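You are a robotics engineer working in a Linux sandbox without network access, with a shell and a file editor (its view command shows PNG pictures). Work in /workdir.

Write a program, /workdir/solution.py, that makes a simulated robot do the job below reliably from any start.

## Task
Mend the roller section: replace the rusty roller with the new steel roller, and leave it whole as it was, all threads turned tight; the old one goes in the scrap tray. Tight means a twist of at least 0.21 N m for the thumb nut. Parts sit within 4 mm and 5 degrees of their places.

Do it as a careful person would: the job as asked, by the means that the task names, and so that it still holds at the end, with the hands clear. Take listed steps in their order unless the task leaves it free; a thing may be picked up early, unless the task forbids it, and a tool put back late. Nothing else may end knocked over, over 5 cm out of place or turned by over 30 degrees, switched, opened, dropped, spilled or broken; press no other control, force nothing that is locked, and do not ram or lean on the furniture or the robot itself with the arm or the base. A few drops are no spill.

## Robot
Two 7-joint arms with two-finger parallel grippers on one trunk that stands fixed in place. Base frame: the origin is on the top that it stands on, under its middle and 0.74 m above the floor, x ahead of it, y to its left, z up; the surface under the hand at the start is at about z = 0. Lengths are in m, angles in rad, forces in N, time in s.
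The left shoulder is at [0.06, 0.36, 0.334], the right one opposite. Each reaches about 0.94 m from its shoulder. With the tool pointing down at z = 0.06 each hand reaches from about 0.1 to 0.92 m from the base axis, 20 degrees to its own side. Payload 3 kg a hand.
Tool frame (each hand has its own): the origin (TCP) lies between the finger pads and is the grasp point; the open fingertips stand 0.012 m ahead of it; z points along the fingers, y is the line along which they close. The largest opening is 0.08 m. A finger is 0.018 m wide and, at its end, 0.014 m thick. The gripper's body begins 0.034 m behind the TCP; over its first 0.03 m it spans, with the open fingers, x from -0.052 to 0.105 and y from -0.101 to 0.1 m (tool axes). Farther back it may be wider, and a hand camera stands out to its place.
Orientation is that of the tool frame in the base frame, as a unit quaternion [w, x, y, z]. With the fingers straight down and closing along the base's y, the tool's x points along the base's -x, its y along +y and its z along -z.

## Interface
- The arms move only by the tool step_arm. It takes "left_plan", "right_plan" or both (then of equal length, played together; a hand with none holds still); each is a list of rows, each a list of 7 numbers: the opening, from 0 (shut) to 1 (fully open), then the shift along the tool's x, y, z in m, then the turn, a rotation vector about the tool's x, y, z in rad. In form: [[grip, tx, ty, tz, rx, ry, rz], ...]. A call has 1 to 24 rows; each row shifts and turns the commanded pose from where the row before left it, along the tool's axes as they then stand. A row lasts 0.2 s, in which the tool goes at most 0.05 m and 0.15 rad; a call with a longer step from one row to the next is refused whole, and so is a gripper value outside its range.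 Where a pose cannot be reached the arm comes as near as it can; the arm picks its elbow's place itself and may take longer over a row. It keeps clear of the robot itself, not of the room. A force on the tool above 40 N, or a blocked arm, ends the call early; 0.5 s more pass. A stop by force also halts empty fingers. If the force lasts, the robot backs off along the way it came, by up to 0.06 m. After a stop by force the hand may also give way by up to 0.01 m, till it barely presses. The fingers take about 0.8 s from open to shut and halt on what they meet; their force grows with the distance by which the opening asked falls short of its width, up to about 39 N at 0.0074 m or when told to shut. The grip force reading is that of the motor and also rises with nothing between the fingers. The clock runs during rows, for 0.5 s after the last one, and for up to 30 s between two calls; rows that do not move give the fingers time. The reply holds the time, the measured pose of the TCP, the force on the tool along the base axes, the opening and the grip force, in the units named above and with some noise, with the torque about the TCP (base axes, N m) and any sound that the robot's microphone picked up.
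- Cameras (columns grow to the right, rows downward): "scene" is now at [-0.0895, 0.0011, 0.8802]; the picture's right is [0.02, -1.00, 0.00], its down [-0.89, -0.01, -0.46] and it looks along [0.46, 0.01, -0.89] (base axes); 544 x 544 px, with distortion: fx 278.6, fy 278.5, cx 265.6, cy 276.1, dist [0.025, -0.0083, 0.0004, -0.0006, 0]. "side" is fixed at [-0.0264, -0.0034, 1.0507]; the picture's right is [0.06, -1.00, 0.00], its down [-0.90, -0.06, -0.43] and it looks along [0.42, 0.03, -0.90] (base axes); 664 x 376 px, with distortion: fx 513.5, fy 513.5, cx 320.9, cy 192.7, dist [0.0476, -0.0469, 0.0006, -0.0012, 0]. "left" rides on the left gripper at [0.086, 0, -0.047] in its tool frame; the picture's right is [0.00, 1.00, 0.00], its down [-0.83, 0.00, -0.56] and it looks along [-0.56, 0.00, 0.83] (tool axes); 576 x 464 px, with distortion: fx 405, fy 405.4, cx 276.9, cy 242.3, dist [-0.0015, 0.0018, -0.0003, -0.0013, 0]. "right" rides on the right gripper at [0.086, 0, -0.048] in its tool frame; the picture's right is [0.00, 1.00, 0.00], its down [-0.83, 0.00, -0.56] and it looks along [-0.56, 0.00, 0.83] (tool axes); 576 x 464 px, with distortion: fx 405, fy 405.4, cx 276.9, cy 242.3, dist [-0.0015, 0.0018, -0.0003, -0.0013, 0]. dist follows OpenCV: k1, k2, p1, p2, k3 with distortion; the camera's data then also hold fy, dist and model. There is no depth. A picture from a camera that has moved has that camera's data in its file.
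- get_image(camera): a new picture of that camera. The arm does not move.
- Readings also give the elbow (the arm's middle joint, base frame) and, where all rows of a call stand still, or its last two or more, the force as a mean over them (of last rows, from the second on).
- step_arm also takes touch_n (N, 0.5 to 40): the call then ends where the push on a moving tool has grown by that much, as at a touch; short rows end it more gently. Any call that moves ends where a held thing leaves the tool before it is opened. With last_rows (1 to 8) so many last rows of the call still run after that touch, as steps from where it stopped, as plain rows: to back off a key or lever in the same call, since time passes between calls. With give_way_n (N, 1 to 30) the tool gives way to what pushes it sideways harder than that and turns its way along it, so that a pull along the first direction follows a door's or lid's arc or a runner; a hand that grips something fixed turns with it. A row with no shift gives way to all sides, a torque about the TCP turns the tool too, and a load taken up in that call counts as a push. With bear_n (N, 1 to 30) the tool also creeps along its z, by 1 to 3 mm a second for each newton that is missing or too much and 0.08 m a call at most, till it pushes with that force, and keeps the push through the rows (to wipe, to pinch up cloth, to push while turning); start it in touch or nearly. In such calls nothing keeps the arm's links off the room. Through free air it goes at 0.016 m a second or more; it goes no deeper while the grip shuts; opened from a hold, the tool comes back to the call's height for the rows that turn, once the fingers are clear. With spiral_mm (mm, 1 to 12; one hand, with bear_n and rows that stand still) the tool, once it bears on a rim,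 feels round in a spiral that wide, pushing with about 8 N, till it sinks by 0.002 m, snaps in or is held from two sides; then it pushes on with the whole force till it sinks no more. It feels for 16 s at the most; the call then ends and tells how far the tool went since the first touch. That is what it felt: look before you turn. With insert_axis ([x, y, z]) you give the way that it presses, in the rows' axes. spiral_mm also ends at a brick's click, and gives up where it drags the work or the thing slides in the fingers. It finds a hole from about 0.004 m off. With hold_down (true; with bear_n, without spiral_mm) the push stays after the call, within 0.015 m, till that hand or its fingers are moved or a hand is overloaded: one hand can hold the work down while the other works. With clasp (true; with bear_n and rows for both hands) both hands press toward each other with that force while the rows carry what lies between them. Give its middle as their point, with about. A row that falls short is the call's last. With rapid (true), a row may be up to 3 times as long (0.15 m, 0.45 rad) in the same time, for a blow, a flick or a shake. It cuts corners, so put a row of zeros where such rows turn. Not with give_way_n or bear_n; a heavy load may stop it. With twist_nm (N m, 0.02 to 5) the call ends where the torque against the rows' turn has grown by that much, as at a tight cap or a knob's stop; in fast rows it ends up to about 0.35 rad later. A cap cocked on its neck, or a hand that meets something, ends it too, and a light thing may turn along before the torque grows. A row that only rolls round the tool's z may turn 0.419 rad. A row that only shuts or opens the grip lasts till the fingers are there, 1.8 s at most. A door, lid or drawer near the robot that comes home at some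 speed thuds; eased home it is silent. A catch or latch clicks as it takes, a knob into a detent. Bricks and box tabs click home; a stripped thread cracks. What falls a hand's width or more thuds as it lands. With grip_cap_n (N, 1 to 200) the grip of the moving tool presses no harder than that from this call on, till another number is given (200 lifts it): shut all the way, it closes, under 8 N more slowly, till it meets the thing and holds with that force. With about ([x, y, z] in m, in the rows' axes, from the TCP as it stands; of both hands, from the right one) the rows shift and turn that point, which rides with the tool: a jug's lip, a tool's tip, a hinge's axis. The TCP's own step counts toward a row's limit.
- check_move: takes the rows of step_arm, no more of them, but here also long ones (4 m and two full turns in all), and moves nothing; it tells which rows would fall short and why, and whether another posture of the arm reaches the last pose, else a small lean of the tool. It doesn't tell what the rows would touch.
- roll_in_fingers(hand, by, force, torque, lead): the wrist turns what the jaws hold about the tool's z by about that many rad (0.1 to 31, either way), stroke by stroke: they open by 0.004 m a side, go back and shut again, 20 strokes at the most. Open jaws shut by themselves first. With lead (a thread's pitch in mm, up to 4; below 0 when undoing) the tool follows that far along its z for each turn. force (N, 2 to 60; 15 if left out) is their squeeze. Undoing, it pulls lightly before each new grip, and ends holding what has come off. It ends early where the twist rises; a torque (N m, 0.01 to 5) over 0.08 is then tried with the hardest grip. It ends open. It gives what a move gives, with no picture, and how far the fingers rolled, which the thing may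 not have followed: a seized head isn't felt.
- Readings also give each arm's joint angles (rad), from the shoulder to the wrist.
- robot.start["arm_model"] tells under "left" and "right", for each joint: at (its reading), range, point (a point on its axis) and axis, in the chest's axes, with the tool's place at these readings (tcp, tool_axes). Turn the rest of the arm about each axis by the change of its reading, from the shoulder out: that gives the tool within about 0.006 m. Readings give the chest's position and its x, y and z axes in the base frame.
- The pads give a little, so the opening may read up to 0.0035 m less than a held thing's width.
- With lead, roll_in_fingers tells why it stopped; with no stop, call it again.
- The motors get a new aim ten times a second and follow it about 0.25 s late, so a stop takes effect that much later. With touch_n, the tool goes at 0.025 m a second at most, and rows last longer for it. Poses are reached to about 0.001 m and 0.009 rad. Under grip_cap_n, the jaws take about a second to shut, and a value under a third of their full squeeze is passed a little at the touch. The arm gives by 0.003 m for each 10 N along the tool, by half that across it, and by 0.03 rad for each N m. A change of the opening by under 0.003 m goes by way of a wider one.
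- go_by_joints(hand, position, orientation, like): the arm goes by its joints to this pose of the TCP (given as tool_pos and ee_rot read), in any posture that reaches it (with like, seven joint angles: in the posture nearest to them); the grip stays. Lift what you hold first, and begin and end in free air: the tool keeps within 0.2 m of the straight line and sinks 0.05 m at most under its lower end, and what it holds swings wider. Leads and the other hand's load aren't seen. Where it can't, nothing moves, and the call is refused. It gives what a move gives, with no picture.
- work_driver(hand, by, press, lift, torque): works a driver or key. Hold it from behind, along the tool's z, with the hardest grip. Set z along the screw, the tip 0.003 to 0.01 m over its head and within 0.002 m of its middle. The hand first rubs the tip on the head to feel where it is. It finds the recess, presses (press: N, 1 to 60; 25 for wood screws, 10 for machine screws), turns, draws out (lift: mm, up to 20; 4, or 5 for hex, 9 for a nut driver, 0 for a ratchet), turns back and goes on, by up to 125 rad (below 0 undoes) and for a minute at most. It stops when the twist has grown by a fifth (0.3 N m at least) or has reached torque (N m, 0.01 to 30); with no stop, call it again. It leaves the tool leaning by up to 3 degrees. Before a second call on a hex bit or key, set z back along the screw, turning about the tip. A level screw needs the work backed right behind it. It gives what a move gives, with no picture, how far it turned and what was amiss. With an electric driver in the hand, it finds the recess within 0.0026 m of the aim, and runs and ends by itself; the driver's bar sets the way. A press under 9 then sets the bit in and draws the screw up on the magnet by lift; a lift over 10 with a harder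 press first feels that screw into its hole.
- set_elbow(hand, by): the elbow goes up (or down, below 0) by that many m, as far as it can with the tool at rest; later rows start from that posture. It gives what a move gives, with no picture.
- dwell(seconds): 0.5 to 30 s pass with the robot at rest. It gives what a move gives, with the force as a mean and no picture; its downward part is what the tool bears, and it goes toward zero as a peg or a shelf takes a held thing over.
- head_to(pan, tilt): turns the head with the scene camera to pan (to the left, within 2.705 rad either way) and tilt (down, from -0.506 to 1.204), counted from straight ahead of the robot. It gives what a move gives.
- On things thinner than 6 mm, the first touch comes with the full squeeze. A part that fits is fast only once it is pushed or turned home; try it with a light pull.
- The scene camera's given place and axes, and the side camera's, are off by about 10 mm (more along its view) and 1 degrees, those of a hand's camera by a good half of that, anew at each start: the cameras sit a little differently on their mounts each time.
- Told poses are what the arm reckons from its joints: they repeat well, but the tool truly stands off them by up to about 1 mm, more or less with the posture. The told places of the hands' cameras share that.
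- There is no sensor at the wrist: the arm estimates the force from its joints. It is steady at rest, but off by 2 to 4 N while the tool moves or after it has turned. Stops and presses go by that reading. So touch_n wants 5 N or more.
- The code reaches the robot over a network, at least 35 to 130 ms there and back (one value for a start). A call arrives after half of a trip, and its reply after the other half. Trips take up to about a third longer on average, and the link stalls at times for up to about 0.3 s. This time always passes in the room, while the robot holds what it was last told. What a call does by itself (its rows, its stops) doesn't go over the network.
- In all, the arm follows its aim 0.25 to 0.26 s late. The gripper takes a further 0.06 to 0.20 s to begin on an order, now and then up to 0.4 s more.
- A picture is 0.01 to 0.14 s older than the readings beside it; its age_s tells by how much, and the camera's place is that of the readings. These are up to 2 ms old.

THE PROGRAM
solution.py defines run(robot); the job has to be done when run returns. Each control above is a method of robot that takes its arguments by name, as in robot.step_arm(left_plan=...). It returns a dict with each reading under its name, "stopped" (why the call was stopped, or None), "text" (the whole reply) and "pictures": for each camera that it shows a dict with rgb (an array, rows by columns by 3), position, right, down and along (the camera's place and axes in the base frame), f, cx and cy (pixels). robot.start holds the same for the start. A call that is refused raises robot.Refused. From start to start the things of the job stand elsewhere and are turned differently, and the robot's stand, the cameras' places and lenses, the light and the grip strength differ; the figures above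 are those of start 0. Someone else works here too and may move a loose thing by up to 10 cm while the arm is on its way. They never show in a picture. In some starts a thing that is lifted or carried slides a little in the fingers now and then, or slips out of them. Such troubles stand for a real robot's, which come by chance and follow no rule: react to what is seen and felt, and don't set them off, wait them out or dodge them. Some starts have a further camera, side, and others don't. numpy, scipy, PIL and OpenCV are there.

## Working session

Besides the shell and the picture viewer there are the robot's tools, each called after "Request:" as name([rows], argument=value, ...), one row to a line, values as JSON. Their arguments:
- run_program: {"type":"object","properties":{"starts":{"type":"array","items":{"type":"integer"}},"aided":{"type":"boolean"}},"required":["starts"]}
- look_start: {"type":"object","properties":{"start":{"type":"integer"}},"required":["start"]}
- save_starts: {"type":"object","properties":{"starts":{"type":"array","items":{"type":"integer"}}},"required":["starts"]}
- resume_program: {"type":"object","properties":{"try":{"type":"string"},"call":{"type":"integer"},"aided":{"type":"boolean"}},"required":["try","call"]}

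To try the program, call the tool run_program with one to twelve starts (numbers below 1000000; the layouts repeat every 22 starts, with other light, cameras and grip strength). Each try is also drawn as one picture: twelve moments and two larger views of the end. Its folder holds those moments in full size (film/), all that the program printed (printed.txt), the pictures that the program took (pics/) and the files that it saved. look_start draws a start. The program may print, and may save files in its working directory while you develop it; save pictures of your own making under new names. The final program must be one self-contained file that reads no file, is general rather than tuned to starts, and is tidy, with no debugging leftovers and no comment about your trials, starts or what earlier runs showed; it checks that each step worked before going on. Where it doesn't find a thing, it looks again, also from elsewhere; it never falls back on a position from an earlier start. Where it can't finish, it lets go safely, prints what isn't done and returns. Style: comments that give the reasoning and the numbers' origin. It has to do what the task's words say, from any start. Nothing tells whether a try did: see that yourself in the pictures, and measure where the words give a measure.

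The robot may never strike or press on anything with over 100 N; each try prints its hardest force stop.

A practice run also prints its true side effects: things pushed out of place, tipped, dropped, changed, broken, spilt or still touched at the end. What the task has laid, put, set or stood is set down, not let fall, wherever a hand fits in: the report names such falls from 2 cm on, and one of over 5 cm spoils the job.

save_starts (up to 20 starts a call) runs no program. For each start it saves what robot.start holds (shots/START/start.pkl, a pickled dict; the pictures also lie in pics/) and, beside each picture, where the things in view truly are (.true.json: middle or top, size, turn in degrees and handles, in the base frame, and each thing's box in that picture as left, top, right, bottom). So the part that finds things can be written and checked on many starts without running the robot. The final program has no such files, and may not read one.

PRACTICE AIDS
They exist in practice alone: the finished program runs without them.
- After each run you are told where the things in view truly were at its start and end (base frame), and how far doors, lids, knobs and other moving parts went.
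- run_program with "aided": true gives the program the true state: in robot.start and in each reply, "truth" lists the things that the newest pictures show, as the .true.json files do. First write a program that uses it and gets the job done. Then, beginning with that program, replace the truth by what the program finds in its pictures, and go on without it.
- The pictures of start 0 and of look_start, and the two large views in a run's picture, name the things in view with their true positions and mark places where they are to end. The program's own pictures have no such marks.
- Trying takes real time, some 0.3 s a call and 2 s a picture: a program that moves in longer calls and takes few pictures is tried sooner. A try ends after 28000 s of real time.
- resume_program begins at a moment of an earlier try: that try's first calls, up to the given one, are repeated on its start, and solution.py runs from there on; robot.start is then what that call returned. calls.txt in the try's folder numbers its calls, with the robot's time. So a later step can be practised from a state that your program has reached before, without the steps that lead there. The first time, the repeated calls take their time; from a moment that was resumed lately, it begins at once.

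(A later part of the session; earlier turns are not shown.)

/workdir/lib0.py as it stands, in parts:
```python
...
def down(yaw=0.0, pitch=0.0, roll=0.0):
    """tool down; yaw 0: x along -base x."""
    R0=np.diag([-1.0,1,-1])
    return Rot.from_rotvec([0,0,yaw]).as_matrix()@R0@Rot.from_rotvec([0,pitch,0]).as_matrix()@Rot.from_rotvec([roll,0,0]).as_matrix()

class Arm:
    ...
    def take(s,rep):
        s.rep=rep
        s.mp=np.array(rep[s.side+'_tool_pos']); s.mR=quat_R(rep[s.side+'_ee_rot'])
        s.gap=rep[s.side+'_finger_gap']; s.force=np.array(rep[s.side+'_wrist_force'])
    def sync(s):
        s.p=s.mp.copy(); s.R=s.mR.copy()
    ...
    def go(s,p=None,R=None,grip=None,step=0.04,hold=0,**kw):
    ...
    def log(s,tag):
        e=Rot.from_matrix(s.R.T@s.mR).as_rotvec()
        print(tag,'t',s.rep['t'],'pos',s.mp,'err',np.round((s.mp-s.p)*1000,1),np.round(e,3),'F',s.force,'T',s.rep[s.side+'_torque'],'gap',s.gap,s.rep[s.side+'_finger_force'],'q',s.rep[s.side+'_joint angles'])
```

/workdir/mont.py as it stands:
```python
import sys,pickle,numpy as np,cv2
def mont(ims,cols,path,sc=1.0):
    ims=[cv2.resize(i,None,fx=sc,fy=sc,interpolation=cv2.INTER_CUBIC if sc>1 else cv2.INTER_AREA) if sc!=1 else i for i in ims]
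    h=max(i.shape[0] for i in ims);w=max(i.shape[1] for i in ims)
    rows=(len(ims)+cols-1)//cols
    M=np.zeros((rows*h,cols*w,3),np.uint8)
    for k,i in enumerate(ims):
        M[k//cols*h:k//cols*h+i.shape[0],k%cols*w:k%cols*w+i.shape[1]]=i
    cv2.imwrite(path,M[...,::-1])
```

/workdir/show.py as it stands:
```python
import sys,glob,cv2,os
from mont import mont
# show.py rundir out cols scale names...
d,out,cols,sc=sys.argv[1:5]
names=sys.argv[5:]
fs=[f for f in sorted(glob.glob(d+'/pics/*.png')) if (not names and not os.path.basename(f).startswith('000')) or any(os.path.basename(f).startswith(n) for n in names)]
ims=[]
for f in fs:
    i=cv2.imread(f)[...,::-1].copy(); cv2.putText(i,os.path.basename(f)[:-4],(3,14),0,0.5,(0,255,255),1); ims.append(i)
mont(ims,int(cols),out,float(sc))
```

Request:
run_program(starts=[0], aided=true)

```text
start 0: the program ran to its end; ended at 89 s after 48 calls; force stops 0; side effects: rs nut1 is still touched; picture: runs/005_start0/film.png
truly, at the start (base frame, m): roller section frame middle [0.354, 0.014, 0.039], turned -80.0 degrees; steel roller middle [0.244, -0.006, 0.045], turned -80.0 degrees; steel roller middle [0.273, 0.345, 0.028], turned -71.0 degrees; steel roller middle [0.391, 0.021, 0.045], turned -80.0 degrees; steel roller middle [0.465, 0.034, 0.045], turned -80.0 degrees; yellow keeper bar middle [0.334, 0.127, 0.057], turned -80.0 degrees; yellow keeper bar middle [0.374, -0.098, 0.057], turned -80.0 degrees; thumb nut middle [0.334, 0.127, 0.072], turned -80.0 degrees; thumb nut middle [0.374, -0.098, 0.072], turned -80.0 degrees; rusty roller middle [0.317, 0.008, 0.045], turned -80.0 degrees; scrap tray top [0.265, -0.315, 0.004], turned -90.0 degrees; tool box lid middle [0.689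, 0.47, 0.167], turned to -0.0 degrees (shut 0.0, open 105.0); leaflet middle [0.695, -0.045, 0.133], turned -91.0 degrees; tool box middle [0.69, 0.47, 0.062], turned -92.0 degrees; scrap tray middle [0.265, -0.315, 0.02], turned -90.0 degrees; safety goggles middle [0.68, -0.52, 0.037], turned -65.0 degrees
truly, at the end (base frame, m): roller section frame middle [0.354, 0.014, 0.039], turned -80.0 degrees; steel roller middle [0.243, -0.006, 0.045], turned -80.0 degrees; steel roller middle [0.273, 0.345, 0.028], turned -71.0 degrees; steel roller middle [0.391, 0.021, 0.045], turned -80.0 degrees; steel roller middle [0.465, 0.034, 0.045], turned -80.0 degrees; yellow keeper bar middle [0.334, 0.126, 0.057], turned -80.0 degrees; yellow keeper bar middle [0.374, -0.098, 0.057], turned -80.0 degrees; thumb nut middle [0.334, 0.126, 0.072], turned -80.0 degrees; thumb nut middle [0.373, -0.099, 0.122], turned -68.0 degrees; rusty roller middle [0.317, 0.008, 0.045], turned -80.0 degrees; scrap tray top [0.265, -0.315, 0.004], turned -90.0 degrees; scrap tray middle [0.265, -0.315, 0.02], turned -90.0 degrees; tool box lid middle [0.689, 0.47, 0.167], turned to -0.0 degrees (shut 0.0, open 105.0); leaflet middle [0.695, -0.045, 0.133], turned -91.0 degrees; roller cradle middle [0.273, 0.345, 0.01], turned -71.0 degrees; tool box middle [0.69, 0.47, 0.062], turned -92.0 degrees
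truly, parts that move: tool box lid turns from 0 (shut) to 105 (open) degrees: -0 at the start, -0 to -0 on the way, -0 at the end
0286 21.9 q [0.117, 0.171, 0.52, 2.684, -0.279, 0.319, -0.48]
 turned t 64.6 pos [ 0.3751 -0.0969  0.0867] err [1.1 1.1 2. ] [-0.003  0.003 -0.002] F [ 4.8 -4.6 -1.6] T [0.28, -0.32, 0.23] gap 0.0286 21.7 q [-0.4, 0.297, 0.965, 2.649, -0.675, 0.4, -2.595]
shut t 70.2 pos [ 0.3741 -0.0973  0.087 ] err [0.1 0.7 2.3] [-0.003  0.004  0.004] F [3. 2. 0.] T [-0.26, 0.07, 0.02] gap 0.029 22.7 q [0.492, 0.147, 0.187, 2.693, -0.082, 0.302, 1.782]
 half t 72.3 pos [ 0.3743 -0.098   0.0871] err [0.3 0.  1.9] [ 0.     0.    -0.001] F [ 3.8 -1.6  1.3] T [0.07, -0.22, 0.18] gap 0.0286 22.0 q [0.119, 0.168, 0.52, 2.686, -0.265, 0.321, -0.489]
 turned t 74.5 pos [ 0.375  -0.097   0.0875] err [1.  1.  1.8] [-0.004  0.001 -0.002] F [ 4.3 -3.6  0.1] T [0.03, -0.25, 0.26] gap 0.0286 21.9 q [-0.394, 0.29, 0.963, 2.651, -0.658, 0.398, -2.608]
shut t 80.5 pos [ 0.3742 -0.0976  0.0884] err [0.2 0.4 2.7] [-0.002  0.001  0.004] F [0.9 1.4 2.2] T [-0.33, -0.02, 0.06] gap 0.0292 23.1 q [0.485, 0.141, 0.192, 2.691, -0.086, 0.311, 1.787]
 half t 82.6 pos [ 0.3741 -0.0979  0.0887] err [0.1 0.1 2.5] [ 0.001 -0.002 -0.001] F [ 5.6 -2.2  0.9] T [0.18, -0.1, 0.15] gap 0.0286 21.2 q [0.124, 0.161, 0.517, 2.688, -0.258, 0.321, -0.494]
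 turned t 84.8 pos [ 0.3746 -0.0969  0.0894] err [0.6 1.1 2.8] [-0.002 -0.001 -0.006] F [ 4.5 -2.4 -0.2] T [0.21, -0.36, 0.13] gap 0.0286 21.2 q [-0.386, 0.272, 0.962, 2.656, -0.62, 0.393, -2.639]
  pull t 86.2 pos [ 0.3744 -0.0972  0.0915] err [0.4 0.8 1.9] [-0.002 -0.001 -0.006] F [ 4.3 -2.7 -1.5] T [0.24, -0.37, 0.1] gap 0.0286 21.9 q [-0.398, 0.265, 0.977, 2.66, -0.606, 0.396, -2.649]
    [('roller section frame', [0.354, 0.014, 0.039], -80.0, 0), ('thumb nut', [0.334, 0.126, 0.072], -80.0, 0), ('thumb nut', [0.373, -0.098, 0.082], -68.0, 0)]
free? 7
lifted t 87.8 pos [ 0.3735 -0.0977  0.1114] err [-0.5  0.3  1.8] [-0.001 -0.004  0.   ] F [ 0.7 -4.2 -1.2] T [0.32, -0.28, 0.14] gap 0.0286 21.7 q [-0.555, 0.185, 1.169, 2.683, -0.429, 0.424, -2.772]
    [('roller section frame', [0.354, 0.014, 0.039], -80.0, 0), ('thumb nut', [0.334, 0.126, 0.072], -80.0, 0), ('thumb nut', [0.373, -0.098, 0.102], -68.0, 0)]
lifted t 89.2 pos [ 0.3737 -0.0978  0.1313] err [-0.3  0.2  1.7] [-0.001 -0.004  0.   ] F [ 1.2 -3.3 -0.6] T [0.25, -0.3, 0.23] gap 0.0286 22.2 q [-0.894, 0.105, 1.545, 2.693, -0.241, 0.459, -2.906]
    [('roller section frame', [0.354, 0.014, 0.039], -80.0, 0), ('thumb nut', [0.334, 0.126, 0.072], -80.0, 0), ('thumb nut', [0.373, -0.099, 0.122], -68.0, 0)]
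```

```bash
cd /workdir; grep -v '^\(left\|right\|chest\|head\)_\? \?' runs/005_start0/printed.txt | sed 's/ q \[.*//' | cut -c1-220
```

```text
t: 4.1
at nut t 5.7 pos [ 0.373  -0.0976  0.079 ] err [-1.   0.4  0. ] [-0.004 -0.002  0.   ] F [ 0.1 -1.1  0.6] T [0.09, 0.02, 0.1] gap 0.0439 0.1
wound t 6.8 pos [ 0.3741 -0.0977  0.079 ] err [0.1 0.3 0. ] [0.    0.    0.006] F [ 0.3  1.5 -1.4] T [-0.17, 0.37, -0.05] gap 0.0439 0.0
shut t 8.7 pos [ 0.3745 -0.097   0.0795] err [0.5 1.  0.5] [-0.003 -0.001  0.006] F [ 2.9  1.6 -1. ] T [-0.22, 0.28, -0.05] gap 0.0292 23.5
 half t 10.9 pos [ 0.3744 -0.0974  0.0799] err [0.4 0.6 0.4] [ 0.001 -0.002  0.001] F [ 2.8 -2.9  0.9] T [0.19, -0.16, 0.1] gap 0.029 22.6
 turned t 13.0 pos [ 0.3748 -0.0972  0.081 ] err [0.8 0.8 1. ] [ 0.001  0.004 -0.008] F [ 5.9 -2.3 -0.8] T [0.2, -0.21, 0.17] gap 0.0288 21.8
shut t 19.2 pos [ 0.3746 -0.0971  0.0808] err [0.6 0.9 0.8] [-0.003  0.002 -0.003] F [1.6 2.2 0.2] T [-0.29, 0.15, -0.07] gap 0.0292 23.3
 half t 21.4 pos [ 0.3745 -0.0976  0.0813] err [0.5 0.4 0.9] [-0.001  0.004 -0.004] F [ 3.4 -2.  -0.2] T [0.18, -0.19, 0.15] gap 0.0288 21.7
 turned t 23.6 pos [ 0.3749 -0.097   0.0821] err [0.9 1.  1.2] [ 0.001 -0.002 -0.004] F [ 4.  -3.5  1.6] T [0.28, -0.49, 0.14] gap 0.0286 21.9
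shut t 29.4 pos [ 0.3746 -0.0976  0.0815] err [0.6 0.4 0.6] [-0.002 -0.003  0.001] F [ 1.7  0.9 -0.1] T [-0.22, 0.09, -0.15] gap 0.0292 23.3
 half t 31.6 pos [ 0.3744 -0.0974  0.082 ] err [0.4 0.6 0.6] [ 0.002  0.001 -0.004] F [ 5.8 -3.2  1. ] T [0.17, -0.12, 0.1] gap 0.0288 22.1
 turned t 33.8 pos [ 0.3744 -0.0973  0.0826] err [0.4 0.7 0.7] [-0.003  0.001 -0.01 ] F [ 3.5 -2.4 -1.3] T [0.11, -0.33, 0.16] gap 0.0288 22.0
shut t 39.5 pos [ 0.3743 -0.0973  0.0831] err [0.3 0.7 1.2] [-0.004 -0.003  0.003] F [ 2.5  1.2 -1.2] T [-0.11, 0.09, -0.12] gap 0.029 23.3
 half t 41.6 pos [ 0.3741 -0.0976  0.0836] err [0.1 0.4 1.3] [-0.001  0.002 -0.004] F [ 4.  -2.   1.7] T [0.07, -0.29, 0.07] gap 0.0286 22.0
 turned t 43.8 pos [ 0.3749 -0.0972  0.0841] err [0.9 0.8 1.3] [-0.003  0.001 -0.006] F [ 4.3 -4.4 -0.8] T [0.34, -0.31, 0.23] gap 0.0286 22.1
shut t 49.6 pos [ 0.3743 -0.0973  0.084 ] err [0.3 0.7 1.2] [-0.003 -0.001  0.001] F [ 1.6  1.9 -0.3] T [-0.38, 0.04, 0.03] gap 0.0292 22.8
 half t 51.7 pos [ 0.3742 -0.0981  0.0847] err [ 0.2 -0.1  1.4] [ 0.     0.    -0.002] F [ 2.4 -7.6  0.7] T [0.25, -0.13, 0.19] gap 0.0286 21.7
 turned t 53.9 pos [ 0.375  -0.0969  0.0852] err [1.  1.1 1.4] [-0.003  0.001 -0.008] F [ 3.2 -1.7 -0.6] T [0.19, -0.49, 0.17] gap 0.0286 21.7
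shut t 60.3 pos [ 0.3743 -0.0971  0.0861] err [0.3 0.9 2.3] [-0.004  0.005 -0.002] F [2.8 0.9 2.9] T [-0.15, 0.1, -0.09] gap 0.0292 22.8
 half t 62.5 pos [ 0.3744 -0.0981  0.0862] err [ 0.4 -0.1  1.9] [ 0.002  0.001 -0.002] F [ 5.4 -1.4  0. ] T [0.09, -0.11, 0.09] gap 0.0286 21.9
 turned t 64.6 pos [ 0.3751 -0.0969  0.0867] err [1.1 1.1 2. ] [-0.003  0.003 -0.002] F [ 4.8 -4.6 -1.6] T [0.28, -0.32, 0.23] gap 0.0286 21.7
shut t 70.2 pos [ 0.3741 -0.0973  0.087 ] err [0.1 0.7 2.3] [-0.003  0.004  0.004] F [3. 2. 0.] T [-0.26, 0.07, 0.02] gap 0.029 22.7
 half t 72.3 pos [ 0.3743 -0.098   0.0871] err [0.3 0.  1.9] [ 0.     0.    -0.001] F [ 3.8 -1.6  1.3] T [0.07, -0.22, 0.18] gap 0.0286 22.0
 turned t 74.5 pos [ 0.375  -0.097   0.0875] err [1.  1.  1.8] [-0.004  0.001 -0.002] F [ 4.3 -3.6  0.1] T [0.03, -0.25, 0.26] gap 0.0286 21.9
shut t 80.5 pos [ 0.3742 -0.0976  0.0884] err [0.2 0.4 2.7] [-0.002  0.001  0.004] F [0.9 1.4 2.2] T [-0.33, -0.02, 0.06] gap 0.0292 23.1
 half t 82.6 pos [ 0.3741 -0.0979  0.0887] err [0.1 0.1 2.5] [ 0.001 -0.002 -0.001] F [ 5.6 -2.2  0.9] T [0.18, -0.1, 0.15] gap 0.0286 21.2
 turned t 84.8 pos [ 0.3746 -0.0969  0.0894] err [0.6 1.1 2.8] [-0.002 -0.001 -0.006] F [ 4.5 -2.4 -0.2] T [0.21, -0.36, 0.13] gap 0.0286 21.2
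  pull t 86.2 pos [ 0.3744 -0.0972  0.0915] err [0.4 0.8 1.9] [-0.002 -0.001 -0.006] F [ 4.3 -2.7 -1.5] T [0.24, -0.37, 0.1] gap 0.0286 21.9
    [('roller section frame', [0.354, 0.014, 0.039], -80.0, 0), ('thumb nut', [0.334, 0.126, 0.072], -80.0, 0), ('thumb nut', [0.373, -0.098, 0.082], -68.0, 0)]
free? 7
lifted t 87.8 pos [ 0.3735 -0.0977  0.1114] err [-0.5  0.3  1.8] [-0.001 -0.004  0.   ] F [ 0.7 -4.2 -1.2] T [0.32, -0.28, 0.14] gap 0.0286 21.7
    [('roller section frame', [0.354, 0.014, 0.039], -80.0, 0), ('thumb nut', [0.334, 0.126, 0.072], -80.0, 0), ('thumb nut', [0.373, -0.098, 0.102], -68.0, 0)]
lifted t 89.2 pos [ 0.3737 -0.0978  0.1313] err [-0.3  0.2  1.7] [-0.001 -0.004  0.   ] F [ 1.2 -3.3 -0.6] T [0.25, -0.3, 0.23] gap 0.0286 22.2
    [('roller section frame', [0.354, 0.014, 0.039], -80.0, 0), ('thumb nut', [0.334, 0.126, 0.072], -80.0, 0), ('thumb nut', [0.373, -0.099, 0.122], -68.0, 0)]
```

```bash
cd /workdir; cat > exc.py <<'E'
def shot(A,tag,names=('thumb nut','roller section frame','yellow keeper bar')):
    A.log(tag)
    r=A.r.get_image(camera=A.side)
    if 'truth' in r: print('   ',[(t['name'][:8],t['centre'],t['yaw'],t['tilt']) for t in r['truth'] if t['name'] in names])
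    return r
def txt(rep):
    print('\n'.join(l for l in rep['text'].split('\n') if not l.startswith(('left_','right_','chest','head'))))
def spin(A,by,dz,grip,pre=0,post=0,rate=0.4,**kw):
    k=int(np.ceil(abs(by)/rate))
    rows=[[grip,0,0,0,0,0,0]]*pre+[[grip,0,0,-dz/k,0,0,by/k]]*k+[[grip,0,0,0,0,0,0]]*post
    rep=A.r.step_arm(**{A.side+'_plan':rows},**kw); A.take(rep); A.grip=grip
    A.p=A.p+[0,0,dz]; A.R=A.R@Rot.from_rotvec([0,0,by]).as_matrix()
    if rep['stopped']: print(rep['stopped']); A.sync()
    return rep
def settle(A,p,R,n=2):
    for k in range(n):
        A.sync(); A.go(p,R,hold=1); A.log('  settle')
E
cat > ex4.py <<'E'
def run(robot):
    A=Arm(robot,'right'); A.grip=0.3
    yaw=np.radians(10); n=np.array([0.374,-0.098,0])
    spin(A,3.6,0,0.3)
    A.go([0.50,-0.30,0.13],down(0))
    A.go([0.50,-0.30,0.022]); A.log('low')
    rep=A.go([0.50,-0.30,0.008],step=0.002,touch_n=6); A.log('touch'); txt(rep)
    A.go(grip=0.6); shot(A,'released')
    A.go([0.50,-0.30,0.12]); shot(A,'above')
    A.go(n+[0,0,0.12],down(yaw),grip=0.5); shot(A,'stud')
    A.go(n+[0,0,0.064]); settle(A,n+[0,0,0.064],down(yaw),3)
    A.go(grip=0,hold=1); shot(A,'gripped')
    A.go(A.p+[0,0,0.01],step=0.004,hold=3); A.log('up')
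    A.go(A.p+[0,0,0.03],step=0.01,hold=3); shot(A,'up')
    A.go([0.42,-0.42,0.104],down(np.pi/2),hold=3); shot(A,'there')
    A.go([0.42,-0.42,0.022])
    rep=A.go([0.42,-0.42,0.008],step=0.002,touch_n=6); A.log('touch'); txt(rep)
    A.go(grip=0.6); shot(A,'released')
    A.go([0.42,-0.42,0.14],grip=1); shot(A,'above')
    A.go(n+[0.0,0,0.16],down(yaw)); shot(A,'rail')
    A.go(n+[-0.05,-0.01,0.10],down(yaw)); shot(A,'rail')
    A.go(n+[0.10,0.02,0.10],down(yaw)); shot(A,'rail')
    A.go(n+[0,0,0.11],down(yaw+np.pi/2)); shot(A,'rail')
    A.go(n+[-0.04,0.03,0.11],down(yaw+np.pi/2)); shot(A,'rail')
    A.go(n+[0.10,0.03,0.11],down(yaw+np.pi/2)); shot(A,'rail')
E
cat lib0.py exc.py ex4.py > solution.py
```

```text
(no output)
```

Request:
resume_program(try="runs/005_start0", call=48, aided=true)

```text
start 0: the program ran to its end; ended at 130 s after 39 calls; force stops 0; side effects: none; picture: runs/006_start0/film.png
truly, at the start (base frame, m): roller section frame middle [0.354, 0.014, 0.039], turned -80.0 degrees; steel roller middle [0.244, -0.006, 0.045], turned -80.0 degrees; steel roller middle [0.273, 0.345, 0.028], turned -71.0 degrees; steel roller middle [0.391, 0.021, 0.045], turned -80.0 degrees; steel roller middle [0.465, 0.034, 0.045], turned -80.0 degrees; yellow keeper bar middle [0.334, 0.127, 0.057], turned -80.0 degrees; yellow keeper bar middle [0.374, -0.098, 0.057], turned -80.0 degrees; thumb nut middle [0.334, 0.127, 0.072], turned -80.0 degrees; thumb nut middle [0.374, -0.098, 0.072], turned -80.0 degrees; rusty roller middle [0.317, 0.008, 0.045], turned -80.0 degrees; scrap tray top [0.265, -0.315, 0.004], turned -90.0 degrees; tool box lid middle [0.689, 0.47, 0.167], turned to -0.0 degrees (shut 0.0, open 105.0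); leaflet middle [0.695, -0.045, 0.133], turned -91.0 degrees; tool box middle [0.69, 0.47, 0.062], turned -92.0 degrees; scrap tray middle [0.265, -0.315, 0.02], turned -90.0 degrees; safety goggles middle [0.68, -0.52, 0.037], turned -65.0 degrees
truly, at the end (base frame, m): roller section frame middle [0.354, 0.014, 0.039], turned -80.0 degrees; steel roller middle [0.243, -0.006, 0.045], turned -80.0 degrees; steel roller middle [0.273, 0.345, 0.028], turned -71.0 degrees; steel roller middle [0.391, 0.021, 0.045], turned -80.0 degrees; steel roller middle [0.465, 0.034, 0.045], turned -80.0 degrees; yellow keeper bar middle [0.334, 0.126, 0.057], turned -80.0 degrees; yellow keeper bar middle [0.42, -0.419, 0.007], turned 0.0 degrees; thumb nut middle [0.334, 0.126, 0.072], turned -80.0 degrees; thumb nut middle [0.5, -0.3, 0.008], turned 75.0 degrees; rusty roller middle [0.317, 0.008, 0.045], turned -80.0 degrees; scrap tray top [0.265, -0.315, 0.004], turned -90.0 degrees; leaflet middle [0.695, -0.045, 0.133], turned -91.0 degrees; tool box lid middle [0.689, 0.47, 0.167], turned to -0.0 degrees (shut 0.0, open 105.0); scrap tray middle [0.265, -0.315, 0.02], turned -90.0 degrees; roller cradle middle [0.273, 0.345, 0.01], turned -71.0 degrees; tool box middle [0.69, 0.47, 0.062], turned -92.0 degrees
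truly, parts that move: tool box lid turns from 0 (shut) to 105 (open) degrees: -0 at the start, -0 to -0 on the way, -0 at the end
4] F [-2.9  2.9 -0.7] T [-0.31, 0.07, -0.08] gap 0.0797 0.0 q [-1.592, 0.126, 2.257, 2.688, -0.187, 0.543, 0.658]
    [('roller s', [0.354, 0.014, 0.039], -80.0, 0), ('yellow k', [0.334, 0.126, 0.057], -80.0, 0), ('yellow k', [0.42, -0.419, 0.007], 0.0, 0), ('thumb nu', [0.334, 0.126, 0.072], -80.0, 0), ('thumb nu', [0.5, -0.3, 0.008], 75.0, 0)]
rail t 122.5 pos [ 0.325  -0.1081  0.0992] err [ 1.  -0.1 -0.8] [-0.002  0.002  0.   ] F [-2.7  3.1  0.1] T [-0.27, -0.02, -0.09] gap 0.0797 0.1 q [-1.466, -0.017, 2.239, 2.833, 0.058, 0.298, 0.545]
    [('roller s', [0.354, 0.014, 0.039], -80.0, 0), ('yellow k', [0.334, 0.126, 0.057], -80.0, 0), ('yellow k', [0.42, -0.419, 0.007], 0.0, 0), ('thumb nu', [0.334, 0.126, 0.072], -80.0, 0), ('thumb nu', [0.5, -0.3, 0.008], 75.0, 0)]
rail t 123.9 pos [ 0.4756 -0.0773  0.1   ] err [1.6 0.7 0. ] [-0.002  0.004  0.004] F [-2.6  2.  -2.6] T [-0.13, 0.13, -0.05] gap 0.0797 0.1 q [-1.845, -0.374, 2.491, 2.367, 0.466, 0.522, 0.098]
    [('roller s', [0.354, 0.014, 0.039], -80.0, 0), ('yellow k', [0.334, 0.126, 0.057], -80.0, 0), ('yellow k', [0.42, -0.419, 0.007], 0.0, 0), ('thumb nu', [0.334, 0.126, 0.072], -80.0, 0), ('thumb nu', [0.5, -0.3, 0.008], 75.0, 0)]
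rail t 127.3 pos [ 0.3742 -0.0975  0.1098] err [ 0.2  0.5 -0.2] [-0.001 -0.002  0.   ] F [-0.9  1.9 -1.2] T [-0.11, -0.06, 0.02] gap 0.0797 0.0 q [-1.707, -0.091, 2.435, 2.695, 0.166, 0.38, -1.168]
    [('roller s', [0.354, 0.014, 0.039], -80.0, 0), ('yellow k', [0.334, 0.126, 0.057], -80.0, 0), ('yellow k', [0.42, -0.419, 0.007], 0.0, 0), ('thumb nu', [0.334, 0.126, 0.072], -80.0, 0), ('thumb nu', [0.5, -0.3, 0.008], 75.0, 0)]
rail t 128.5 pos [ 0.3342 -0.0673  0.1106] err [0.2 0.7 0.6] [ 0.002 -0.001  0.003] F [-2.   1.5 -0.9] T [0.02, -0.27, 0.06] gap 0.0797 0.1 q [-1.604, -0.063, 2.445, 2.724, 0.113, 0.368, -1.005]
    [('roller s', [0.354, 0.014, 0.039], -80.0, 0), ('yellow k', [0.334, 0.126, 0.057], -80.0, 0), ('yellow k', [0.42, -0.419, 0.007], 0.0, 0), ('thumb nu', [0.334, 0.126, 0.072], -80.0, 0), ('thumb nu', [0.5, -0.3, 0.008], 75.0, 0)]
rail t 129.9 pos [ 0.4751 -0.0683  0.1098] err [ 1.1 -0.3 -0.2] [-0.004 -0.002  0.   ] F [-2.  -1.1 -1.3] T [0.12, -0.16, 0.01] gap 0.0797 0.0 q [-1.82, -0.36, 2.471, 2.354, 0.44, 0.548, -1.443]
    [('roller s', [0.354, 0.014, 0.039], -80.0, 0), ('yellow k', [0.334, 0.126, 0.057], -80.0, 0), ('yellow k', [0.42, -0.419, 0.007], 0.0, 0), ('thumb nu', [0.334, 0.126, 0.072], -80.0, 0), ('thumb nu', [0.5, -0.3, 0.008], 75.0, 0)]
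```

```bash
cd /workdir; d=$(ls -d runs/*|tail -1); echo $d; cat $d/printed.txt | sed 's/ q \[.*//' | cut -c1-260;  python3 show.py $d v/a.png 4 0.9
```

```text
runs/006_start0
low t 95.0 pos [ 0.4996 -0.2995  0.0217] err [-0.4  0.5 -0.3] [-0.006 -0.002  0.002] F [-1.2  0.5 -1.8] T [0.06, -0.17, 0.04] gap 0.0286 21.8
STOPPED stopped in row 4 (right hand): the force on the tool changed by as much as was asked; the commanded pose now lies on the row's line, as far along as the tool got
touch t 96.4 pos [ 0.5004 -0.2998  0.0179] err [0. 0. 0.] [0. 0. 0.] F [ 1.  -1.   2.8] T [0.07, 0.12, -0.04] gap 0.0286 21.3
t: 96.4
right joints allow a turn about the tool's z of: [2.793, -4.712]
stopped in row 4 (right hand): the force on the tool changed by as much as was asked; the commanded pose now lies on the row's line, as far along as the tool got
released t 97.5 pos [ 0.5004 -0.2998  0.0179] err [0. 0. 0.] [0. 0. 0.] F [ 0.8 -0.8  2.9] T [0.05, 0.11, -0.04] gap 0.0477 0.1
    [('roller s', [0.354, 0.014, 0.039], -80.0, 0), ('yellow k', [0.334, 0.126, 0.057], -80.0, 0), ('yellow k', [0.374, -0.098, 0.057], -80.0, 0), ('thumb nu', [0.334, 0.126, 0.072], -80.0, 0), ('thumb nu', [0.5, -0.3, 0.008], 75.0, 0)]
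above t 98.8 pos [ 0.4992 -0.2998  0.1195] err [-0.8  0.2 -0.5] [ 0.002 -0.    -0.   ] F [ 0.8 -1.3  1.4] T [0.01, 0.12, 0.04] gap 0.0477 0.1
    [('roller s', [0.354, 0.014, 0.039], -80.0, 0), ('yellow k', [0.334, 0.126, 0.057], -80.0, 0), ('yellow k', [0.374, -0.098, 0.057], -80.0, 0), ('thumb nu', [0.334, 0.126, 0.072], -80.0, 0), ('thumb nu', [0.5, -0.3, 0.008], 75.0, 0)]
stud t 100.6 pos [ 0.3727 -0.0975  0.1189] err [-1.3  0.5 -1.1] [ 0.006  0.001 -0.004] F [ 3.1 -0.6  1.7] T [-0.16, 0.36, -0.03] gap 0.0398 0.1
    [('roller s', [0.354, 0.014, 0.039], -80.0, 0), ('yellow k', [0.334, 0.126, 0.057], -80.0, 0), ('yellow k', [0.374, -0.098, 0.057], -80.0, 0), ('thumb nu', [0.334, 0.126, 0.072], -80.0, 0), ('thumb nu', [0.5, -0.3, 0.008], 75.0, 0)]
  settle t 102.6 pos [ 0.3741 -0.0983  0.0642] err [ 0.1 -0.3  0.2] [0.002 0.    0.004] F [ 1.2 -1.6  1.3] T [-0.08, 0.18, 0.0] gap 0.0398 0.1
  settle t 103.6 pos [ 0.3742 -0.0974  0.0641] err [0.2 0.6 0.1] [0.002 0.    0.004] F [ 1.6 -1.6  1.6] T [-0.03, 0.2, 0.01] gap 0.0398 0.1
  settle t 104.5 pos [ 0.373  -0.0987  0.0636] err [-1.  -0.7 -0.4] [ 0.002  0.    -0.006] F [ 1.8 -1.1  1.1] T [-0.05, 0.25, 0.02] gap 0.0398 0.1
gripped t 105.9 pos [ 0.3729 -0.0984  0.0636] err [-1.1 -0.4 -0.4] [ 0.     0.    -0.006] F [ 0.2 -0.9  1.4] T [0.1, -0.11, -0.09] gap 0.0218 38.7
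    [('roller s', [0.354, 0.014, 0.039], -80.0, 0), ('yellow k', [0.334, 0.126, 0.057], -80.0, 0), ('yellow k', [0.374, -0.099, 0.057], -80.0, 0), ('thumb nu', [0.334, 0.126, 0.072], -80.0, 0), ('thumb nu', [0.5, -0.3, 0.008], 75.0, 0)]
up t 107.7 pos [ 0.3736 -0.0981  0.0735] err [-0.4 -0.1 -0.5] [ 0.002  0.    -0.006] F [ 2.6 -2.   0. ] T [-0.03, 0.31, -0.02] gap 0.0218 39.2
up t 109.5 pos [ 0.3735 -0.0982  0.1036] err [-0.5 -0.2 -0.4] [ 0.002  0.    -0.006] F [ 0.7 -0.4 -0.2] T [-0.11, 0.13, -0.08] gap 0.0218 39.4
    [('roller s', [0.354, 0.014, 0.039], -80.0, 0), ('yellow k', [0.334, 0.126, 0.057], -80.0, 0), ('yellow k', [0.375, -0.098, 0.097], -80.0, 0), ('thumb nu', [0.334, 0.126, 0.072], -80.0, 0), ('thumb nu', [0.5, -0.3, 0.008], 75.0, 0)]
there t 112.9 pos [ 0.4209 -0.4206  0.1026] err [ 0.9 -0.6 -1.4] [-0.001 -0.004 -0.008] F [ 2.8 -2.4  0.1] T [0.12, 0.05, 0.11] gap 0.0218 39.3
    [('roller s', [0.354, 0.014, 0.039], -80.0, 0), ('yellow k', [0.334, 0.126, 0.057], -80.0, 0), ('yellow k', [0.421, -0.419, 0.097], 0.0, 0), ('thumb nu', [0.334, 0.126, 0.072], -80.0, 0), ('thumb nu', [0.5, -0.3, 0.008], 75.0, 0)]
STOPPED stopped in row 6 (right hand): the force on the tool changed by as much as was asked; the commanded pose now lies on the row's line, as far along as the tool got
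touch t 116.0 pos [ 0.4211 -0.42    0.0134] err [0. 0. 0.] [0. 0. 0.] F [-1.4  1.3 -3.2] T [-0.1, -0.12, 0.03] gap 0.0218 38.9
t: 116.0
right joints allow a turn about the tool's z of: [4.712, -2.793]
stopped in row 6 (right hand): the force on the tool changed by as much as was asked; the commanded pose now lies on the row's line, as far along as the tool got
released t 117.2 pos [ 0.4211 -0.42    0.0134] err [0. 0. 0.] [-0.    -0.    -0.001] F [-1.8  1.5 -0.6] T [-0.12, -0.12, 0.02] gap 0.0477 0.0
    [('roller s', [0.354, 0.014, 0.039], -80.0, 0), ('yellow k', [0.334, 0.126, 0.057], -80.0, 0), ('yellow k', [0.42, -0.419, 0.007], 0.0, 0), ('thumb nu', [0.334, 0.126, 0.072], -80.0, 0), ('thumb nu', [0.5, -0.3, 0.008], 75.0, 0)]
above t 118.6 pos [ 0.4198 -0.4194  0.1398] err [-0.2  0.6 -0.2] [-0.003  0.003 -0.001] F [-1.4 -0.6 -1.8] T [0.1, -0.14, 0.02] gap 0.0797 0.1
    [('roller s', [0.354, 0.014, 0.039], -80.0, 0), ('yellow k', [0.334, 0.126, 0.057], -80.0, 0), ('yellow k', [0.42, -0.419, 0.007], 0.0, 0), ('thumb nu', [0.334, 0.126, 0.072], -80.0, 0), ('thumb nu', [0.5, -0.3, 0.008], 75.0, 0)]
rail t 121.5 pos [ 0.3742 -0.0974  0.1593] err [ 0.2  0.6 -0.7] [-0.     0.004  0.004] F [-2.9  2.9 -0.7] T [-0.31, 0.07, -0.08] gap 0.0797 0.0
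    [('roller s', [0.354, 0.014, 0.039], -80.0, 0), ('yellow k', [0.334, 0.126, 0.057], -80.0, 0), ('yellow k', [0.42, -0.419, 0.007], 0.0, 0), ('thumb nu', [0.334, 0.126, 0.072], -80.0, 0), ('thumb nu', [0.5, -0.3, 0.008], 75.0, 0)]
rail t 122.5 pos [ 0.325  -0.1081  0.0992] err [ 1.  -0.1 -0.8] [-0.002  0.002  0.   ] F [-2.7  3.1  0.1] T [-0.27, -0.02, -0.09] gap 0.0797 0.1
    [('roller s', [0.354, 0.014, 0.039], -80.0, 0), ('yellow k', [0.334, 0.126, 0.057], -80.0, 0), ('yellow k', [0.42, -0.419, 0.007], 0.0, 0), ('thumb nu', [0.334, 0.126, 0.072], -80.0, 0), ('thumb nu', [0.5, -0.3, 0.008], 75.0, 0)]
rail t 123.9 pos [ 0.4756 -0.0773  0.1   ] err [1.6 0.7 0. ] [-0.002  0.004  0.004] F [-2.6  2.  -2.6] T [-0.13, 0.13, -0.05] gap 0.0797 0.1
    [('roller s', [0.354, 0.014, 0.039], -80.0, 0), ('yellow k', [0.334, 0.126, 0.057], -80.0, 0), ('yellow k', [0.42, -0.419, 0.007], 0.0, 0), ('thumb nu', [0.334, 0.126, 0.072], -80.0, 0), ('thumb nu', [0.5, -0.3, 0.008], 75.0, 0)]
rail t 127.3 pos [ 0.3742 -0.0975  0.1098] err [ 0.2  0.5 -0.2] [-0.001 -0.002  0.   ] F [-0.9  1.9 -1.2] T [-0.11, -0.06, 0.02] gap 0.0797 0.0
    [('roller s', [0.354, 0.014, 0.039], -80.0, 0), ('yellow k', [0.334, 0.126, 0.057], -80.0, 0), ('yellow k', [0.42, -0.419, 0.007], 0.0, 0), ('thumb nu', [0.334, 0.126, 0.072], -80.0, 0), ('thumb nu', [0.5, -0.3, 0.008], 75.0, 0)]
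rail t 128.5 pos [ 0.3342 -0.0673  0.1106] err [0.2 0.7 0.6] [ 0.002 -0.001  0.003] F [-2.   1.5 -0.9] T [0.02, -0.27, 0.06] gap 0.0797 0.1
    [('roller s', [0.354, 0.014, 0.039], -80.0, 0), ('yellow k', [0.334, 0.126, 0.057], -80.0, 0), ('yellow k', [0.42, -0.419, 0.007], 0.0, 0), ('thumb nu', [0.334, 0.126, 0.072], -80.0, 0), ('thumb nu', [0.5, -0.3, 0.008], 75.0, 0)]
rail t 129.9 pos [ 0.4751 -0.0683  0.1098] err [ 1.1 -0.3 -0.2] [-0.004 -0.002  0.   ] F [-2.  -1.1 -1.3] T [0.12, -0.16, 0.01] gap 0.0797 0.0
    [('roller s', [0.354, 0.014, 0.039], -80.0, 0), ('yellow k', [0.334, 0.126, 0.057], -80.0, 0), ('yellow k', [0.42, -0.419, 0.007], 0.0, 0), ('thumb nu', [0.334, 0.126, 0.072], -80.0, 0), ('thumb nu', [0.5, -0.3, 0.008], 75.0, 0)]
```

View /workdir/v/a.png

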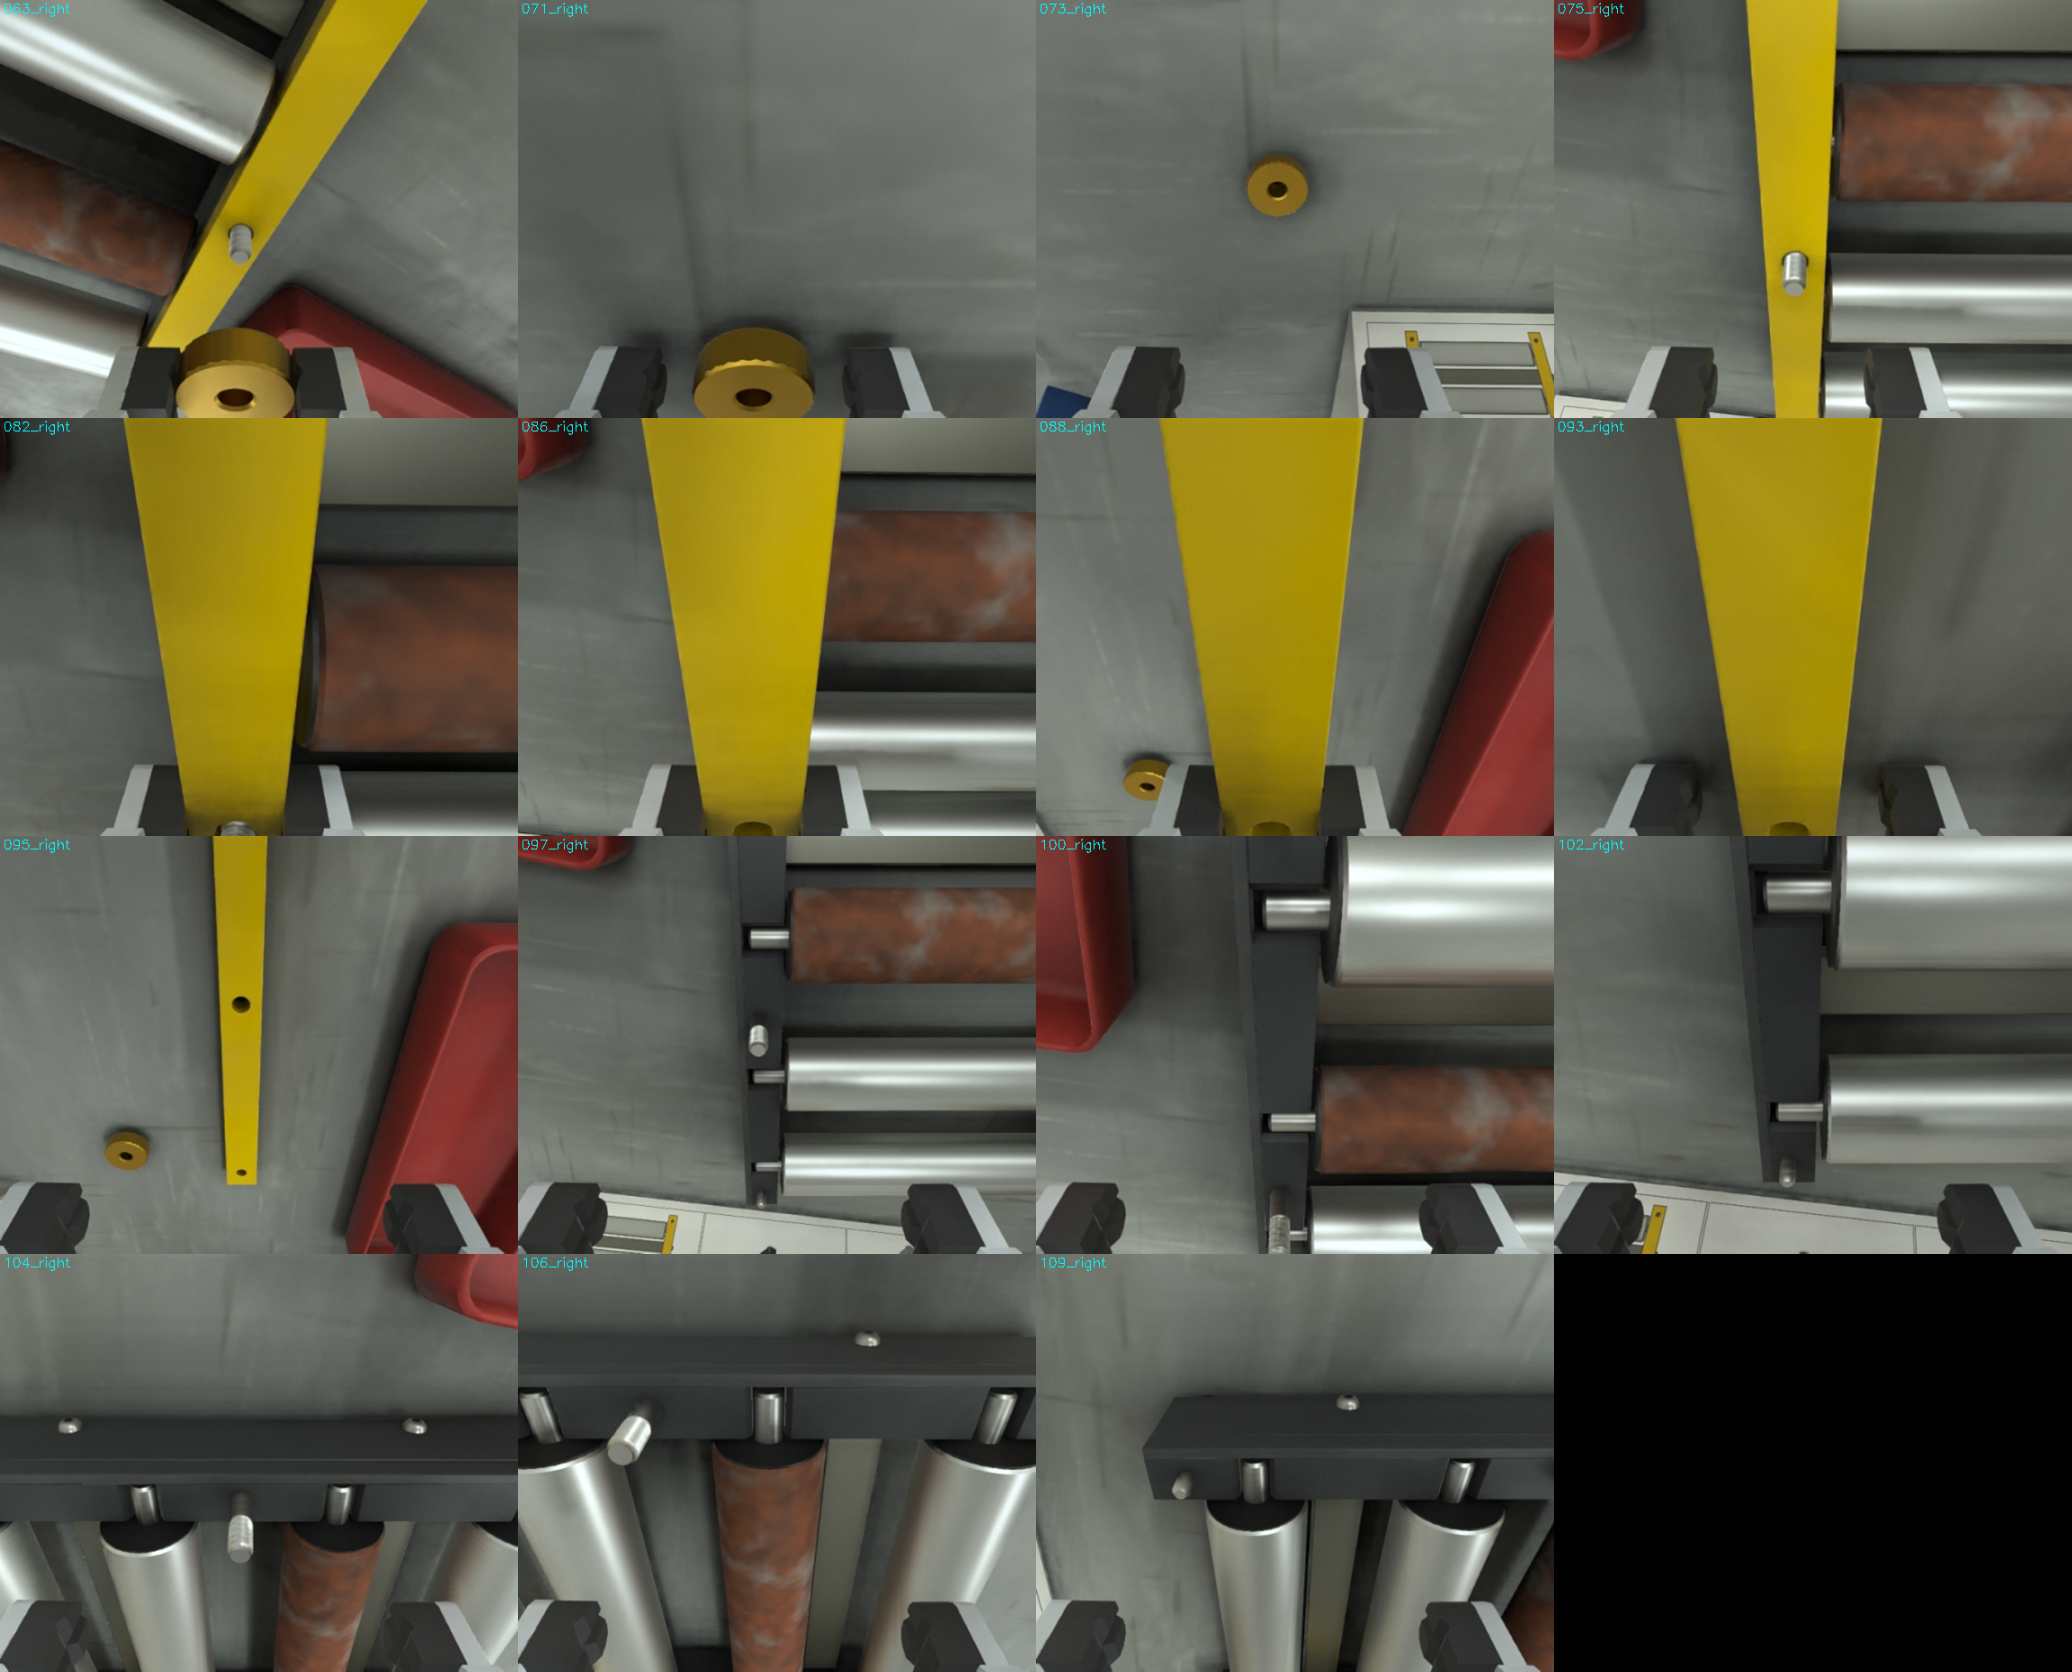

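```bash
cd /workdir; cat > ex5.py <<'E'
def run(robot):
    A=Arm(robot,'right'); A.grip=0.5
    yaw=np.radians(10); n=np.array([0.374,-0.0983,0])
    A.go([0.42,-0.42,0.14],down(np.pi/2))
    A.go([0.42,-0.4195,0.04])
    def lg(t): print(t,np.round((A.mp-A.p)*1000,1),np.round(Rot.from_matrix(A.R.T@A.mR).as_rotvec(),3),A.force)
    for k in range(3): A.go(hold=2); lg('hold')
    for d in (0.0002,0.0002,0.0002,0.0002,-0.0002,-0.0002,-0.0002,-0.0002,0.001,0.001,-0.001,-0.001,0.005,-0.005,0.005,-0.005):
        A.go(A.p+[d,0,0]); lg('x %g'%d)
    for d in (-0.005,-0.005,0.005,0.005):
        A.go(A.p+[0,0,d]); lg('z %g'%d)
    A.go([0.42,-0.4195,0.014],hold=1); lg('down')
    A.go(grip=0,hold=1); lg('shut')
    A.go(A.p+[0,0,0.09]); A.go(n+[0,0,0.104],down(yaw)); lg('over')
    A.go(n+[0,0,0.097],hold=2); shot(A,'over')
    rep=A.go(n+[0,0,0.060],step=0.003,touch_n=8); A.log('touch'); txt(rep); shot(A,'in')
    A.go(grip=0.5); A.go(A.p+[0,0,0.05]); shot(A,'left')
    A.go([0.5,-0.3,0.11],down(0),grip=0.6); A.go([0.5,-0.3,0.0155],hold=1); A.go(grip=0.3,hold=1); A.log('nut')
    A.go([0.5,-0.3,0.11]); A.go(n+[0,0,0.10],down(yaw+1.8)); shot(A,'nut over')
    rep=A.go(n+[0,0,0.075],step=0.002,touch_n=6); A.log('touch'); txt(rep); shot(A,'in')
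E
cat lib0.py exc.py ex5.py > solution.py
```

```text
(no output)
```

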